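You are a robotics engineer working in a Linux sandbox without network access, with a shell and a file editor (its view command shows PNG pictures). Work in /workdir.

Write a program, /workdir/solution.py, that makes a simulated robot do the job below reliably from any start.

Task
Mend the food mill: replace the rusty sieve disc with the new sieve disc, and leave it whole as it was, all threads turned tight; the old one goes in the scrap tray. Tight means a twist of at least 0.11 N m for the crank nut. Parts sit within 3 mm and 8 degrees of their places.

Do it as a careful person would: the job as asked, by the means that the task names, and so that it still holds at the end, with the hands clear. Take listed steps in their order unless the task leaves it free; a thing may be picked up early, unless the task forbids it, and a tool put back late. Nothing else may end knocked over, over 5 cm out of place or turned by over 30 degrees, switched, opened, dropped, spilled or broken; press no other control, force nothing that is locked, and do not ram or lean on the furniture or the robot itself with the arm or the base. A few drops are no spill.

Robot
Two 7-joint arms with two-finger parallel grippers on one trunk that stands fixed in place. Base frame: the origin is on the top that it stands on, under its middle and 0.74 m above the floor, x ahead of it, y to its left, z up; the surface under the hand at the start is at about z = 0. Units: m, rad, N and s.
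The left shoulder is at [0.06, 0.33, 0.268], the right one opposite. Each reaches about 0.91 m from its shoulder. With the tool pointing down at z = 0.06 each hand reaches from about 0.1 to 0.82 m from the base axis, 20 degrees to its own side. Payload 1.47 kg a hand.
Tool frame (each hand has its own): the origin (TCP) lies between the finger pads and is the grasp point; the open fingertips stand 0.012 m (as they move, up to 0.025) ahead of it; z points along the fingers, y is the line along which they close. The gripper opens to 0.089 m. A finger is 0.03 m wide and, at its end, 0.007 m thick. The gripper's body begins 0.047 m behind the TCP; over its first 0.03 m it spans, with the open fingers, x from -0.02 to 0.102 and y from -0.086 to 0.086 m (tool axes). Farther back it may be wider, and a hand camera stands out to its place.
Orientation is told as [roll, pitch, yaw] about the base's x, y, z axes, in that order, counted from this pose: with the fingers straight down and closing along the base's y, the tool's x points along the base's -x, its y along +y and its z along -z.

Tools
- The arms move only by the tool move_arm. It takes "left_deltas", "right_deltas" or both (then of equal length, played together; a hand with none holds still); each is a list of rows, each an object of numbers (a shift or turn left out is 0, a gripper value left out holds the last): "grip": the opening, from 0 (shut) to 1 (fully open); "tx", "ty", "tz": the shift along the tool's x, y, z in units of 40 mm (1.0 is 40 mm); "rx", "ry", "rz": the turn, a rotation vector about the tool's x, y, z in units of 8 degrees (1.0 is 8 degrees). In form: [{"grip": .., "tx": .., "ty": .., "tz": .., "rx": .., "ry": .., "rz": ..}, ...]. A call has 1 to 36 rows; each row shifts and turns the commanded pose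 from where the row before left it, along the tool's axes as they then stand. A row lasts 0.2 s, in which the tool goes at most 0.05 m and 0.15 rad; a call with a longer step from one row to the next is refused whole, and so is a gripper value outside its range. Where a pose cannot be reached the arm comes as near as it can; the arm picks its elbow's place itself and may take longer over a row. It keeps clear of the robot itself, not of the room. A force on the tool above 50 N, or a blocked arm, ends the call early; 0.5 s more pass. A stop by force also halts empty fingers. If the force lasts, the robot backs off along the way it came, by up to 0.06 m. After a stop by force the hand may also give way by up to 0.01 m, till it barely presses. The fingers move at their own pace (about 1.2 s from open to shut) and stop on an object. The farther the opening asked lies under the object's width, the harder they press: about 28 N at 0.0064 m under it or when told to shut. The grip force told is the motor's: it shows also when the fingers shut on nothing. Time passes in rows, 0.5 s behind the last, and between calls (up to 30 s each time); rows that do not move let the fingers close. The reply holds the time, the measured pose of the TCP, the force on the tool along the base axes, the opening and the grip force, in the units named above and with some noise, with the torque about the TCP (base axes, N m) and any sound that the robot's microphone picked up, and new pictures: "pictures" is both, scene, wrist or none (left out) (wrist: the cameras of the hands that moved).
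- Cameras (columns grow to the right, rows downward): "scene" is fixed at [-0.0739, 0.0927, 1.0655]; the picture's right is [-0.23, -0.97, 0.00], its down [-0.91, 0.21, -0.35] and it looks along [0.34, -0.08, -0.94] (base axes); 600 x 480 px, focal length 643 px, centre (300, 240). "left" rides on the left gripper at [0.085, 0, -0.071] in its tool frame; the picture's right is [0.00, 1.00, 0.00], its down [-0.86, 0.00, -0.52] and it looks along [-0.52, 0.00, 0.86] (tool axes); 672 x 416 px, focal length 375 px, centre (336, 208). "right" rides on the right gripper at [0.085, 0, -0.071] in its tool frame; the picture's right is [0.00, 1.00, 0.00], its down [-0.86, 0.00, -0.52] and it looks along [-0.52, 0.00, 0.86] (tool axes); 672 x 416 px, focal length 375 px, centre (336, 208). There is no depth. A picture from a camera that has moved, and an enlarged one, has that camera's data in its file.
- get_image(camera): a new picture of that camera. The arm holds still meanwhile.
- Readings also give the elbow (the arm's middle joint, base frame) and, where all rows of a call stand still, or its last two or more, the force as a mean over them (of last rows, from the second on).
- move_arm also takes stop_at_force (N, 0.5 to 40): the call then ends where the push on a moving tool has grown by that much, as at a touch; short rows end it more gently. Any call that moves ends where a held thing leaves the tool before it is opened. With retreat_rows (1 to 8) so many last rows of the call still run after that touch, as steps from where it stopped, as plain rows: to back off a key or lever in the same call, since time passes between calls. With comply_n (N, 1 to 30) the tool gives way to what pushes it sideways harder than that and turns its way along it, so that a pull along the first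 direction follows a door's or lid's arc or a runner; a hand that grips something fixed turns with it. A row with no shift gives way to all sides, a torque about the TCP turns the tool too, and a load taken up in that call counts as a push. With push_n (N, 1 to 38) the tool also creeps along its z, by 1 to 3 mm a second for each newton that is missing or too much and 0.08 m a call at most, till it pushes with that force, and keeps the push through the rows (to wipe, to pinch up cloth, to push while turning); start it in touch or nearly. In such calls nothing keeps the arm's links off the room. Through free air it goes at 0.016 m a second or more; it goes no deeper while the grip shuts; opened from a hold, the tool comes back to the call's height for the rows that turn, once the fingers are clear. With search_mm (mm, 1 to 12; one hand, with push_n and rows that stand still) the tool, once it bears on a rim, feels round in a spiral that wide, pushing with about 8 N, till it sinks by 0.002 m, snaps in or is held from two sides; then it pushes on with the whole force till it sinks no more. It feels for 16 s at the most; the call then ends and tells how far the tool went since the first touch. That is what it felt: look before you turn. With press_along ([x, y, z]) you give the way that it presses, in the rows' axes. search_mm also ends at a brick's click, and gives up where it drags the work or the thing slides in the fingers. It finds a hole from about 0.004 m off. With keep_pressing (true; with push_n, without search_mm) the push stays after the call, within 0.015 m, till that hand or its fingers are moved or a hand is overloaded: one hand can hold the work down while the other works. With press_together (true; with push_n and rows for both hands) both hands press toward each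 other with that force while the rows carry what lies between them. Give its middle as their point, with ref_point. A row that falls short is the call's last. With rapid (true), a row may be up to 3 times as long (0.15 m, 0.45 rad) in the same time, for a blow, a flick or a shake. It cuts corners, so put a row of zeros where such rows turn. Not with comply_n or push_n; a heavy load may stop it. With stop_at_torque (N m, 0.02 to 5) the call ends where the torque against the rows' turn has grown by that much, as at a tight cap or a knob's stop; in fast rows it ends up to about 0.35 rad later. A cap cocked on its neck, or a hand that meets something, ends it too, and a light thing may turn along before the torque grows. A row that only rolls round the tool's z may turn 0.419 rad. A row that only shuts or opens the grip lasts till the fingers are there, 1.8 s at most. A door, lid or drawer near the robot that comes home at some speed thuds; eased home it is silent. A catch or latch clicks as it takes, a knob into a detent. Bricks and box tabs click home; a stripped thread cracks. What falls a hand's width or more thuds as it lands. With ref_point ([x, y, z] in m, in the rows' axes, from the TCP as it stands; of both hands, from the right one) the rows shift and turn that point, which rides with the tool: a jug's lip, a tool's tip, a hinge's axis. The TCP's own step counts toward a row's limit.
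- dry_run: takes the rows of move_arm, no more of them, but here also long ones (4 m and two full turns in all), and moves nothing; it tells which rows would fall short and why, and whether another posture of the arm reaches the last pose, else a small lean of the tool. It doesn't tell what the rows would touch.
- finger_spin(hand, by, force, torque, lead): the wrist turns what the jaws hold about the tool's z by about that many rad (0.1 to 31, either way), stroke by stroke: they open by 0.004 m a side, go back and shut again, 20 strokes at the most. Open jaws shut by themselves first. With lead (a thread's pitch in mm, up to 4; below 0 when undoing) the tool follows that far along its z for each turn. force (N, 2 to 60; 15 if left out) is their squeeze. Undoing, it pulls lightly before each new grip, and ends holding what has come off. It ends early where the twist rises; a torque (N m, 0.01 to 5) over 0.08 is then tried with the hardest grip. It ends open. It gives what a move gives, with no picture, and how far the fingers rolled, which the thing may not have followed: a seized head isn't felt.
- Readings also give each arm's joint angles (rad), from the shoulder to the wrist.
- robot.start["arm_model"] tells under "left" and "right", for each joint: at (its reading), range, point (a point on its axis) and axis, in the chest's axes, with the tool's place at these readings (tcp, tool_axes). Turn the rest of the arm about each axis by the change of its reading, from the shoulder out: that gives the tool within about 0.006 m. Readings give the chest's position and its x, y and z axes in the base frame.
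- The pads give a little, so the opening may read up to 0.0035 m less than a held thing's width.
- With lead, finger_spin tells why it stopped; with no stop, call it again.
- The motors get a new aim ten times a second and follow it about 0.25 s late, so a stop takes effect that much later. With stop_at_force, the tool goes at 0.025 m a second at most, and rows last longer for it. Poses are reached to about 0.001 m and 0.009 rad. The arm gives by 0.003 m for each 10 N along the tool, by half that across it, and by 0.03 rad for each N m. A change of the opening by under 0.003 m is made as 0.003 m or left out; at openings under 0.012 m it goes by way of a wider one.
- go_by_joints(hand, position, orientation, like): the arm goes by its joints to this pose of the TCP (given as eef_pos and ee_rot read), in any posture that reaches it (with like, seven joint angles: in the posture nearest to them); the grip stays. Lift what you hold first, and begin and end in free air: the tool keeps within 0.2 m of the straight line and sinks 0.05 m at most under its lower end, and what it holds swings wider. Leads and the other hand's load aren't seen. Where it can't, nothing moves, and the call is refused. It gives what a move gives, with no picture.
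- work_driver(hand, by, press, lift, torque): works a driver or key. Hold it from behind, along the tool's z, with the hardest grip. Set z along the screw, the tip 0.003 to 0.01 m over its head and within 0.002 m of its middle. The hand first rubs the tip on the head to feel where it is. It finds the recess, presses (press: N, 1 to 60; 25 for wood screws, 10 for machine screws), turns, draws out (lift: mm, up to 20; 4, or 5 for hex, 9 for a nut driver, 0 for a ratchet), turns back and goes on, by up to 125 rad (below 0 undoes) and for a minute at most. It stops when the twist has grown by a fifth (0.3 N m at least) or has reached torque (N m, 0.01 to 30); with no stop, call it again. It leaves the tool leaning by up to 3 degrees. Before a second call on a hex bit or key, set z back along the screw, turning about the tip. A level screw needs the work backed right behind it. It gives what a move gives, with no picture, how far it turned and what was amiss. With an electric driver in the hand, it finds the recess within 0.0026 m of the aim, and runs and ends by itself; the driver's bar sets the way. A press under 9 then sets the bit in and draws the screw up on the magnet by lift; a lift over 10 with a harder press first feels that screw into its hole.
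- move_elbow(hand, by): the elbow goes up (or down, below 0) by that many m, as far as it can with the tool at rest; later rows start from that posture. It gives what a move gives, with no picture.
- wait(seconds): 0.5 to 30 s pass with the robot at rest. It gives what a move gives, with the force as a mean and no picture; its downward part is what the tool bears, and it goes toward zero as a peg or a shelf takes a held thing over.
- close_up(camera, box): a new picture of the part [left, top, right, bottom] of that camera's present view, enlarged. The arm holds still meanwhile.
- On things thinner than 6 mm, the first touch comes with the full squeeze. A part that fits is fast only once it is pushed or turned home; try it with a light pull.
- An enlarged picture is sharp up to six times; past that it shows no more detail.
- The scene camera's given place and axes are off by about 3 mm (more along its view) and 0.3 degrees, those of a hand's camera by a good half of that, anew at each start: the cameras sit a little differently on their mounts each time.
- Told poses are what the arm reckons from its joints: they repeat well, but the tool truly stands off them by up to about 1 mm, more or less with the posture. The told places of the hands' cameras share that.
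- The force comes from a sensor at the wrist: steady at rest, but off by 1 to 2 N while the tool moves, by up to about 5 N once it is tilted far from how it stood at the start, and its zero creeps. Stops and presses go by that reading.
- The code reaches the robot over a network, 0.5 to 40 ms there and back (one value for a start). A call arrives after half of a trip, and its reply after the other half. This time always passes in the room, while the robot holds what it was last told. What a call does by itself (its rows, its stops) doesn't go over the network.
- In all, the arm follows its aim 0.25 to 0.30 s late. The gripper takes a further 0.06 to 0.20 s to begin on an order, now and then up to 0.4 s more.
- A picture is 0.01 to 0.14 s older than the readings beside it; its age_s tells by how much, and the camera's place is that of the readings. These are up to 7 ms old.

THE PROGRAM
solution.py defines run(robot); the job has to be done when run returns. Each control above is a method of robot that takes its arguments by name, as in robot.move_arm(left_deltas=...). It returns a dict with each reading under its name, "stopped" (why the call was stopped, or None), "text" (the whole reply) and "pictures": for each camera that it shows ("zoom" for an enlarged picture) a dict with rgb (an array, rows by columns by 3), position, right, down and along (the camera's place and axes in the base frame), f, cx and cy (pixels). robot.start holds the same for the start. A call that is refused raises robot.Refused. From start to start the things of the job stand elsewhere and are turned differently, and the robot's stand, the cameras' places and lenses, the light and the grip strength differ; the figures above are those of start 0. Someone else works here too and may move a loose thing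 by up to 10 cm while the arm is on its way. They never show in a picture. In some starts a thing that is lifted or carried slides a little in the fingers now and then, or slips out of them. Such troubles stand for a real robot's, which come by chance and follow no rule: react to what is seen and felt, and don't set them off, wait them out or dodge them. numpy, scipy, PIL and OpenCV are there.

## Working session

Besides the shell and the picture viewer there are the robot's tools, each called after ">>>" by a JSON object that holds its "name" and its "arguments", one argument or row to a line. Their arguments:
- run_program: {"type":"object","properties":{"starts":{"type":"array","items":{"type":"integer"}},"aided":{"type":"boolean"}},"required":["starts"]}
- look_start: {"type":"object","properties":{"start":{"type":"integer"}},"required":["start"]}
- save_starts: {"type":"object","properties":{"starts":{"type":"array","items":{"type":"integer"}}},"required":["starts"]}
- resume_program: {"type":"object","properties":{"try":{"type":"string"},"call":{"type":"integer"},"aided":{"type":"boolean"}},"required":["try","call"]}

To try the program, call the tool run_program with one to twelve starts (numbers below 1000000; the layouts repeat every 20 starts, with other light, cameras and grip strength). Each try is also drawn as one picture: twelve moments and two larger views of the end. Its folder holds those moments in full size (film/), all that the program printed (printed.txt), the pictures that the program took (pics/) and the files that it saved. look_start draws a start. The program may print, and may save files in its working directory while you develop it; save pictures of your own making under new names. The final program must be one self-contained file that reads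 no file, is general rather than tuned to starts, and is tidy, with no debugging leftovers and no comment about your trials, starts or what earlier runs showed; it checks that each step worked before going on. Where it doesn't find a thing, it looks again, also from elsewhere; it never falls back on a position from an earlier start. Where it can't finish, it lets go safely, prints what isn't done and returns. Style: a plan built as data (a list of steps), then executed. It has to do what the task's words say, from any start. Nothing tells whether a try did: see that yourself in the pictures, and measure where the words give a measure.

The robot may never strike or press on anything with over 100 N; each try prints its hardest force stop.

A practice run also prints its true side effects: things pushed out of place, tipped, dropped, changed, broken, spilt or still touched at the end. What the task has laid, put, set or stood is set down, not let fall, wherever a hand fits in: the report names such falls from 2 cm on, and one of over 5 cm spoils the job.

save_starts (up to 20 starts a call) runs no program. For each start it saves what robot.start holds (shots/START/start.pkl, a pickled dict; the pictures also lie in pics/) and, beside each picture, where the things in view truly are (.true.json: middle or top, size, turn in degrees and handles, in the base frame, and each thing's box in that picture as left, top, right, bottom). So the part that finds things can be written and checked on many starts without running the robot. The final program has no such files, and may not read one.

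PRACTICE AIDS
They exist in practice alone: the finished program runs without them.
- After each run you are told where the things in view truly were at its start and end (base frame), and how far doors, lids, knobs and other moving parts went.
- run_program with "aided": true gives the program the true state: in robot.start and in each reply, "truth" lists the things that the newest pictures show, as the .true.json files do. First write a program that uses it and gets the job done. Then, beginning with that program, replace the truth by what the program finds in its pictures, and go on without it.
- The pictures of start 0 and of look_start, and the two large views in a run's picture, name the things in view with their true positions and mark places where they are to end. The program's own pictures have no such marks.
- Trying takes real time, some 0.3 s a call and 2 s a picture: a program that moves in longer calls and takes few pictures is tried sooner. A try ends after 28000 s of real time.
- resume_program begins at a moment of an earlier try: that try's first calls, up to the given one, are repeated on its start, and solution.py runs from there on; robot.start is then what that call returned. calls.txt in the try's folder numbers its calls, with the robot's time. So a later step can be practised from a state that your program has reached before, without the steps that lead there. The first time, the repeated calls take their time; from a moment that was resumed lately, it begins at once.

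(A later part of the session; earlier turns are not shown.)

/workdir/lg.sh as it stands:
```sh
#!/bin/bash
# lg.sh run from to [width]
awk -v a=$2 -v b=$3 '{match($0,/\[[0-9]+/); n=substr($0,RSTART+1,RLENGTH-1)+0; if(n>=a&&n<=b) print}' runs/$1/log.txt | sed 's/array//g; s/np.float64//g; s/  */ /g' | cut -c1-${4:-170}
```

>>> {"name": "run_program", "arguments": {
  "starts": [0,1,2,4,6,7,10,12],
  "aided": true
}}

```text
start 0: the program ran to its end; ended at 1791 s after 833 calls; force stops 0; side effects: mill bowl is still touched; picture: runs/043_start0/film.png
truly, at the start (base frame, m): food mill bowl middle [0.265, -0.015, 0.059], turned -142.0 degrees; sieve disc middle [0.349, -0.301, 0.01], turned -163.0 degrees; mill paddle middle [0.212, -0.045, 0.07], turned -142.0 degrees; mill crank middle [0.193, -0.059, 0.11], turned -142.0 degrees; crank nut middle [0.219, -0.04, 0.117], turned -142.0 degrees; rusty sieve disc middle [0.219, -0.04, 0.042], turned -142.0 degrees; scrap tray inside top [0.3, 0.27, 0.004], turned -90.0 degrees; leaflet middle [0.572, -0.148, 0.133], turned -88.0 degrees; scrap tray middle [0.3, 0.27, 0.01], turned -90.0 degrees
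truly, at the end (base frame, m): food mill bowl middle [0.197, -0.002, 0.059], turned -157.0 degrees; sieve disc middle [0.349, -0.301, 0.01], turned -163.0 degrees; mill paddle middle [0.145, -0.017, 0.087], turned -157.0 degrees; mill crank middle [0.117, 0.013, 0.076], turned -117.0 degrees; crank nut middle [0.31, -0.46, 0.009], turned -73.0 degrees; rusty sieve disc middle [0.144, -0.013, 0.058], turned -157.0 degrees; scrap tray inside top [0.3, 0.27, 0.004], turned -90.0 degrees
[107] drop 0 crank: the crank slipped out of the fingers
[399] CYCLE OK crank
[437] drop 1 crank: the crank is not where it was expected
[478] drop 1 crank: the crank slipped out of the fingers
[529] CYCLE OK crank
[552] drop 2 crank: the crank slipped out of the fingers
[579] drop 2 crank: the fingers shut to 0.0363 m, not on the crank
[645] drop 2 crank: the hand met something on its way to the crank
[691] drop 2 crank: the hand met something on its way to the crank
[731] drop 2 crank: the hand met something on its way to the crank
[776] drop 2 crank: the hand met something on its way to the crank
[824] drop 2 crank: the hand met something on its way to the crank
[833] Not done: drop 2 crank; drop 3 crank; drop 4 crank; drop 5 crank

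start 1: the program ran to its end; ended at 2950 s after 1370 calls; force stops 0; side effects: none; picture: runs/043_start1/film.png
truly, at the start (base frame, m): food mill bowl middle [0.208, -0.015, 0.059], turned -85.0 degrees; sieve disc middle [0.336, -0.268, 0.01], turned 176.0 degrees; mill paddle middle [0.203, -0.075, 0.07], turned -85.0 degrees; mill crank middle [0.206, -0.099, 0.11], turned -85.0 degrees; crank nut middle [0.203, -0.066, 0.117], turned -85.0 degrees; rusty sieve disc middle [0.203, -0.066, 0.042], turned -85.0 degrees; scrap tray inside top [0.3, 0.27, 0.004], turned -90.0 degrees; leaflet middle [0.601, 0.019, 0.133], turned -109.0 degrees; scrap tray middle [0.3, 0.27, 0.01], turned -90.0 degrees
truly, at the end (base frame, m): food mill bowl middle [0.208, -0.017, 0.059], turned -85.0 degrees; sieve disc middle [0.336, -0.268, 0.01], turned 176.0 degrees; mill paddle middle [0.488, -0.427, 0.034], turned -104.0 degrees; mill crank middle [0.29, -0.488, 0.017], turned -129.0 degrees; crank nut middle [0.37, -0.39, 0.009], turned 60.0 degrees; rusty sieve disc middle [0.204, -0.069, 0.042], turned -85.0 degrees; scrap tray inside top [0.3, 0.27, 0.004], turned -90.0 degrees
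[110] drop 0 crank: the crank slipped out of the fingers
[165] CYCLE OK crank
[179] drop 1 crank: the crank slipped out of the fingers
[257] drop 1 crank: the hand met something on its way to the crank
[282] drop 1 crank: the hand met something on its way to the crank
[377] CYCLE OK crank
[461] drop 2 crank: the crank does not stay in its place
[522] drop 2 crank: the crank does not stay in its place
[583] drop 2 crank: the crank does not stay in its place
[644] drop 2 crank: the crank does not stay in its place
[671] drop 2 crank: the crank slipped out of the fingers
[758] drop 2 crank: the fingers shut to 0.0 m, not on the crank
[803] CYCLE OK crank
[821] drop 3 crank: the crank slipped out of the fingers
[871] CYCLE OK crank
[888] drop 4 crank: the crank slipped out of the fingers
[939] CYCLE OK crank
[954] drop 5 crank: the crank slipped out of the fingers
[1114] drop 5 crank: the right hand fell short of [0.329 0.136 0.055]
[1370] CYCLE OK crank
[1370] The mill is mended.

start 2: the program ran to its end; ended at 1959 s after 946 calls; force stops 0; side effects: none; picture: runs/043_start2/film.png
truly, at the start (base frame, m): food mill bowl middle [0.318, -0.039, 0.059], turned -91.0 degrees; sieve disc middle [0.332, -0.313, 0.01], turned 16.0 degrees; mill paddle middle [0.309, -0.098, 0.07], turned -91.0 degrees; mill crank middle [0.309, -0.122, 0.11], turned -91.0 degrees; crank nut middle [0.309, -0.09, 0.117], turned -91.0 degrees; rusty sieve disc middle [0.309, -0.09, 0.042], turned -91.0 degrees; scrap tray inside top [0.25, 0.32, 0.004], turned -90.0 degrees; leaflet middle [0.592, -0.04, 0.133], turned -96.0 degrees; scrap tray middle [0.25, 0.32, 0.01], turned -90.0 degrees
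truly, at the end (base frame, m): food mill bowl middle [0.317, -0.04, 0.059], turned -91.0 degrees; sieve disc middle [0.332, -0.313, 0.01], turned 16.0 degrees; mill paddle middle [0.311, -0.099, 0.07], turned -69.0 degrees; mill crank middle [0.549, -0.434, 0.009], turned 1.0 degrees; crank nut middle [0.401, -0.42, 0.009], turned -128.0 degrees; rusty sieve disc middle [0.308, -0.091, 0.042], turned -91.0 degrees; scrap tray inside top [0.25, 0.32, 0.004], turned -90.0 degrees
[108] drop 0 crank: the crank slipped out of the fingers
[303] drop 0 crank: stopped in row 7 (right hand): the arm was blocked (hand on something outside); the commanded pose is now the measured one
[365] CYCLE OK crank
[427] drop 1 crank: the crank slipped out of the fingers
[491] CYCLE OK crank
[552] drop 2 crank: the crank does not stay in its place
[617] drop 2 crank: the crank does not stay in its place
[682] drop 2 crank: the crank does not stay in its place
[747] drop 2 crank: the crank does not stay in its place
[812] drop 2 crank: the crank does not stay in its place
[877] drop 2 crank: the crank does not stay in its place
[942] drop 2 crank: the crank does not stay in its place
[946] Not done: drop 2 crank; drop 3 crank; drop 4 crank; drop 5 crank

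start 4: the program ran to its end; ended at 2401 s after 1178 calls; force stops 0; side effects: none; picture: runs/043_start4/film.png
truly, at the start (base frame, m): food mill bowl middle [0.317, 0.02, 0.059], turned -95.0 degrees; sieve disc middle [0.338, -0.249, 0.01], turned -3.0 degrees; mill paddle middle [0.303, -0.039, 0.07], turned -95.0 degrees; mill crank middle [0.301, -0.063, 0.11], turned -95.0 degrees; crank nut middle [0.304, -0.031, 0.117], turned -95.0 degrees; rusty sieve disc middle [0.304, -0.031, 0.042], turned -95.0 degrees; scrap tray inside top [0.3, 0.27, 0.004], turned -90.0 degrees; leaflet middle [0.592, -0.022, 0.133], turned -105.0 degrees; scrap tray middle [0.3, 0.27, 0.01], turned -90.0 degrees
truly, at the end (base frame, m): food mill bowl middle [0.317, 0.019, 0.059], turned -94.0 degrees; sieve disc middle [0.338, -0.249, 0.01], turned -3.0 degrees; mill paddle middle [0.303, -0.039, 0.07], turned -94.0 degrees; mill crank middle [0.277, -0.502, 0.009], turned 179.0 degrees; crank nut middle [0.339, -0.4, 0.009], turned -89.0 degrees; rusty sieve disc middle [0.305, -0.031, 0.042], turned -94.0 degrees; scrap tray inside top [0.3, 0.27, 0.004], turned -90.0 degrees
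[22] note how the mill is built: the mill has moved
[28] note how the mill is built: the mill has moved
[34] note how the mill is built: the mill has moved
[40] note how the mill is built: the mill has moved
[126] drop 0 crank: the crank slipped out of the fingers
[236] drop 0 crank: the hand met something on its way to the crank
[249] drop 0 crank: the fingers shut to 0.0 m, not on the crank
[391] CYCLE OK crank
[431] drop 1 crank: the crank slipped out of the fingers
[477] CYCLE OK crank
[501] drop 2 crank: the crank slipped out of the fingers
[584] CYCLE OK crank
[602] drop 3 crank: the crank slipped out of the fingers
[622] drop 3 crank: the fingers shut to 0.0392 m, not on the crank
[725] CYCLE OK crank
[811] drop 4 crank: the crank does not stay in its place
[872] drop 4 crank: the crank does not stay in its place
[932] drop 4 crank: the crank does not stay in its place
[993] drop 4 crank: the crank does not stay in its place
[1053] drop 4 crank: the crank does not stay in its place
[1114] drop 4 crank: the crank does not stay in its place
[1174] drop 4 crank: the crank does not stay in its place
[1178] Not done: drop 4 crank; drop 5 crank

start 6: the program ran to its end; ended at 1058 s after 496 calls; force stops 0; side effects: none; picture: runs/043_start6/film.png
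truly, at the start (base frame, m): food mill bowl middle [0.342, -0.044, 0.059], turned -89.0 degrees; sieve disc middle [0.241, -0.284, 0.01], turned -93.0 degrees; mill paddle middle [0.334, -0.104, 0.07], turned -89.0 degrees; mill crank middle [0.335, -0.127, 0.11], turned -89.0 degrees; crank nut middle [0.334, -0.095, 0.117], turned -89.0 degrees; rusty sieve disc middle [0.334, -0.095, 0.042], turned -89.0 degrees; scrap tray inside top [0.3, 0.27, 0.004], turned -90.0 degrees; leaflet middle [0.621, -0.071, 0.133], turned -104.0 degrees
truly, at the end (base frame, m): food mill bowl middle [0.421, -0.082, 0.083], turned -88.0 degrees; sieve disc middle [0.241, -0.284, 0.01], turned -93.0 degrees; mill paddle middle [0.412, -0.131, 0.085], turned 61.0 degrees; mill crank middle [0.346, -0.164, 0.018], turned 21.0 degrees; crank nut middle [0.332, -0.411, 0.009], turned -143.0 degrees; rusty sieve disc middle [0.436, -0.133, 0.068], turned -89.0 degrees; scrap tray inside top [0.3, 0.27, 0.004], turned -90.0 degrees
[106] drop 0 crank: the crank slipped out of the fingers
[145] drop 0 crank: stopped in row 1 (right hand): the held thing left the tool; the commanded pose is now the measured one
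[295] CYCLE OK crank
[333] drop 1 crank: the crank slipped out of the fingers
[359] drop 1 crank: the fingers shut to 0.0367 m, not on the crank
[393] drop 1 crank: the mill is not to be seen
[418] drop 1 crank: the mill is not to be seen
[443] drop 1 crank: the mill is not to be seen
[469] drop 1 crank: the mill is not to be seen
[495] drop 1 crank: the mill is not to be seen
[496] Not done: drop 1 crank; drop 2 crank; drop 3 crank; drop 4 crank; drop 5 crank

start 7: the program ran to its end; ended at 2033 s after 918 calls; force stops 0; side effects: none; picture: runs/043_start7/film.png
truly, at the start (base frame, m): food mill bowl middle [0.304, 0.003, 0.059], turned -71.0 degrees; sieve disc middle [0.245, -0.293, 0.01], turned 118.0 degrees; mill paddle middle [0.316, -0.056, 0.07], turned -71.0 degrees; mill crank middle [0.324, -0.078, 0.11], turned -71.0 degrees; crank nut middle [0.313, -0.048, 0.117], turned -71.0 degrees; rusty sieve disc middle [0.313, -0.048, 0.042], turned -71.0 degrees; scrap tray inside top [0.3, 0.27, 0.004], turned -90.0 degrees; scrap tray middle [0.3, 0.27, 0.01], turned -90.0 degrees; leaflet middle [0.652, -0.005, 0.133], turned -95.0 degrees
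truly, at the end (base frame, m): food mill bowl middle [0.278, 0.028, 0.059], turned -118.0 degrees; sieve disc middle [0.245, -0.293, 0.01], turned 118.0 degrees; mill paddle middle [0.242, -0.021, 0.07], turned -111.0 degrees; mill crank middle [0.331, -0.46, 0.017], turned 122.0 degrees; rusty sieve disc middle [0.246, -0.013, 0.042], turned -118.0 degrees; scrap tray inside top [0.3, 0.27, 0.004], turned -90.0 degrees
[104] drop 0 crank: the crank slipped out of the fingers
[226] CYCLE OK crank
[240] drop 1 crank: the crank slipped out of the fingers
[327] drop 1 crank: the crank slipped out of the fingers
[367] CYCLE OK crank
[382] drop 2 crank: the crank slipped out of the fingers
[408] drop 2 crank: the hand met something on its way to the crank
[481] drop 2 crank: the right hand fell short of [ 0.381 -0.422  0.065]
[501] drop 2 crank: the crank slipped out of the fingers
[548] drop 2 crank: the right hand fell short of [ 0.355 -0.442  0.083]
[578] drop 2 crank: the right hand fell short of [ 0.548 -0.431  0.105]
[587] CYCLE OK crank
[602] drop 3 crank: the crank slipped out of the fingers
[684] CYCLE OK crank
[700] drop 4 crank: the crank slipped out of the fingers
[721] drop 4 crank: the fingers shut to 0.0053 m, not on the crank
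[829] CYCLE OK crank
[868] drop 5 crank: the crank slipped out of the fingers
[918] CYCLE OK crank
[918] The mill is mended.

start 10: the program ran to its end; ended at 1811 s after 870 calls; force stops 0; side effects: none; picture: runs/043_start10/film.png
truly, at the start (base frame, m): food mill bowl middle [0.347, 0.112, 0.059], turned -95.0 degrees; sieve disc middle [0.162, -0.181, 0.01], turned -6.0 degrees; mill paddle middle [0.332, 0.053, 0.07], turned -95.0 degrees; mill crank middle [0.331, 0.03, 0.11], turned -95.0 degrees; crank nut middle [0.334, 0.062, 0.117], turned -95.0 degrees; rusty sieve disc middle [0.334, 0.062, 0.042], turned -95.0 degrees; scrap tray inside top [0.3, 0.37, 0.004], turned -90.0 degrees; leaflet middle [0.615, 0.063, 0.133], turned -97.0 degrees; scrap tray middle [0.3, 0.37, 0.01], turned -90.0 degrees
truly, at the end (base frame, m): food mill bowl middle [0.347, 0.112, 0.059], turned -95.0 degrees; sieve disc middle [0.162, -0.181, 0.01], turned -6.0 degrees; mill paddle middle [0.332, 0.053, 0.07], turned -100.0 degrees; mill crank middle [0.377, -0.327, 0.009], turned -48.0 degrees; crank nut middle [0.289, -0.161, 0.009], turned 9.0 degrees; rusty sieve disc middle [0.334, 0.061, 0.042], turned -95.0 degrees; scrap tray inside top [0.3, 0.37, 0.004], turned -90.0 degrees; scrap tray middle [0.3, 0.37, 0.01], turned -90.0 degrees
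[103] drop 0 crank: the crank slipped out of the fingers
[175] CYCLE OK crank
[192] drop 1 crank: the crank slipped out of the fingers
[255] drop 1 crank: the hand met something on its way to the crank
[273] drop 1 crank: the hand met something on its way to the crank
[291] drop 1 crank: the fingers shut to 0.0067 m, not on the crank
[334] CYCLE OK crank
[344] drop 2 crank: the crank slipped out of the fingers
[375] drop 2 crank: the crank slipped out of the fingers
[444] CYCLE OK crank
[504] drop 3 crank: the crank does not stay in its place
[565] drop 3 crank: the crank does not stay in its place
[625] drop 3 crank: the crank does not stay in its place
[686] drop 3 crank: the crank does not stay in its place
[746] drop 3 crank: the crank does not stay in its place
[807] drop 3 crank: the crank does not stay in its place
[868] drop 3 crank: the crank does not stay in its place
[870] Not done: drop 3 crank; drop 4 crank; drop 5 crank

start 12: the program ran to its end; ended at 2131 s after 1001 calls; force stops 0; side effects: none; picture: runs/043_start12/film.png
truly, at the start (base frame, m): food mill bowl middle [0.407, 0.007, 0.059], turned -90.0 degrees; sieve disc middle [0.116, -0.158, 0.01], turned -53.0 degrees; mill paddle middle [0.399, -0.053, 0.07], turned -90.0 degrees; mill crank middle [0.399, -0.077, 0.11], turned -90.0 degrees; crank nut middle [0.399, -0.044, 0.117], turned -90.0 degrees; rusty sieve disc middle [0.399, -0.044, 0.042], turned -90.0 degrees; scrap tray inside top [0.3, 0.27, 0.004], turned -90.0 degrees; scrap tray middle [0.3, 0.27, 0.01], turned -90.0 degrees; leaflet middle [0.649, 0.078, 0.133], turned -97.0 degrees
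truly, at the end (base frame, m): food mill bowl middle [0.292, -0.05, 0.059], turned 159.0 degrees; sieve disc middle [0.116, -0.158, 0.01], turned -53.0 degrees; mill paddle middle [0.24, -0.021, 0.07], turned 166.0 degrees; mill crank middle [0.437, -0.336, 0.017], turned -102.0 degrees; crank nut middle [0.341, -0.26, 0.009], turned 38.0 degrees; rusty sieve disc middle [0.248, -0.024, 0.042], turned 158.0 degrees; scrap tray inside top [0.3, 0.27, 0.004], turned -90.0 degrees; leaflet middle [0.649, 0.078, 0.133], turned -97.0 degrees
[101] drop 0 crank: the crank slipped out of the fingers
[162] CYCLE OK crank
[179] drop 1 crank: the crank slipped out of the fingers
[212] CYCLE OK crank
[225] drop 2 crank: the crank slipped out of the fingers
[394] CYCLE OK crank
[436] drop 3 crank: the crank slipped out of the fingers
[459] drop 3 crank: the hand met something on its way to the crank
[483] drop 3 crank: stopped in row 1 (right hand): the held thing left the tool; the commanded pose is now the measured one
[625] CYCLE OK crank
[661] drop 4 crank: the crank slipped out of the fingers
[683] drop 4 crank: the fingers shut to 0.0365 m, not on the crank
[907] CYCLE OK crank
[952] drop 5 crank: the crank slipped out of the fingers
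[1001] CYCLE OK crank
[1001] The mill is mended.
```

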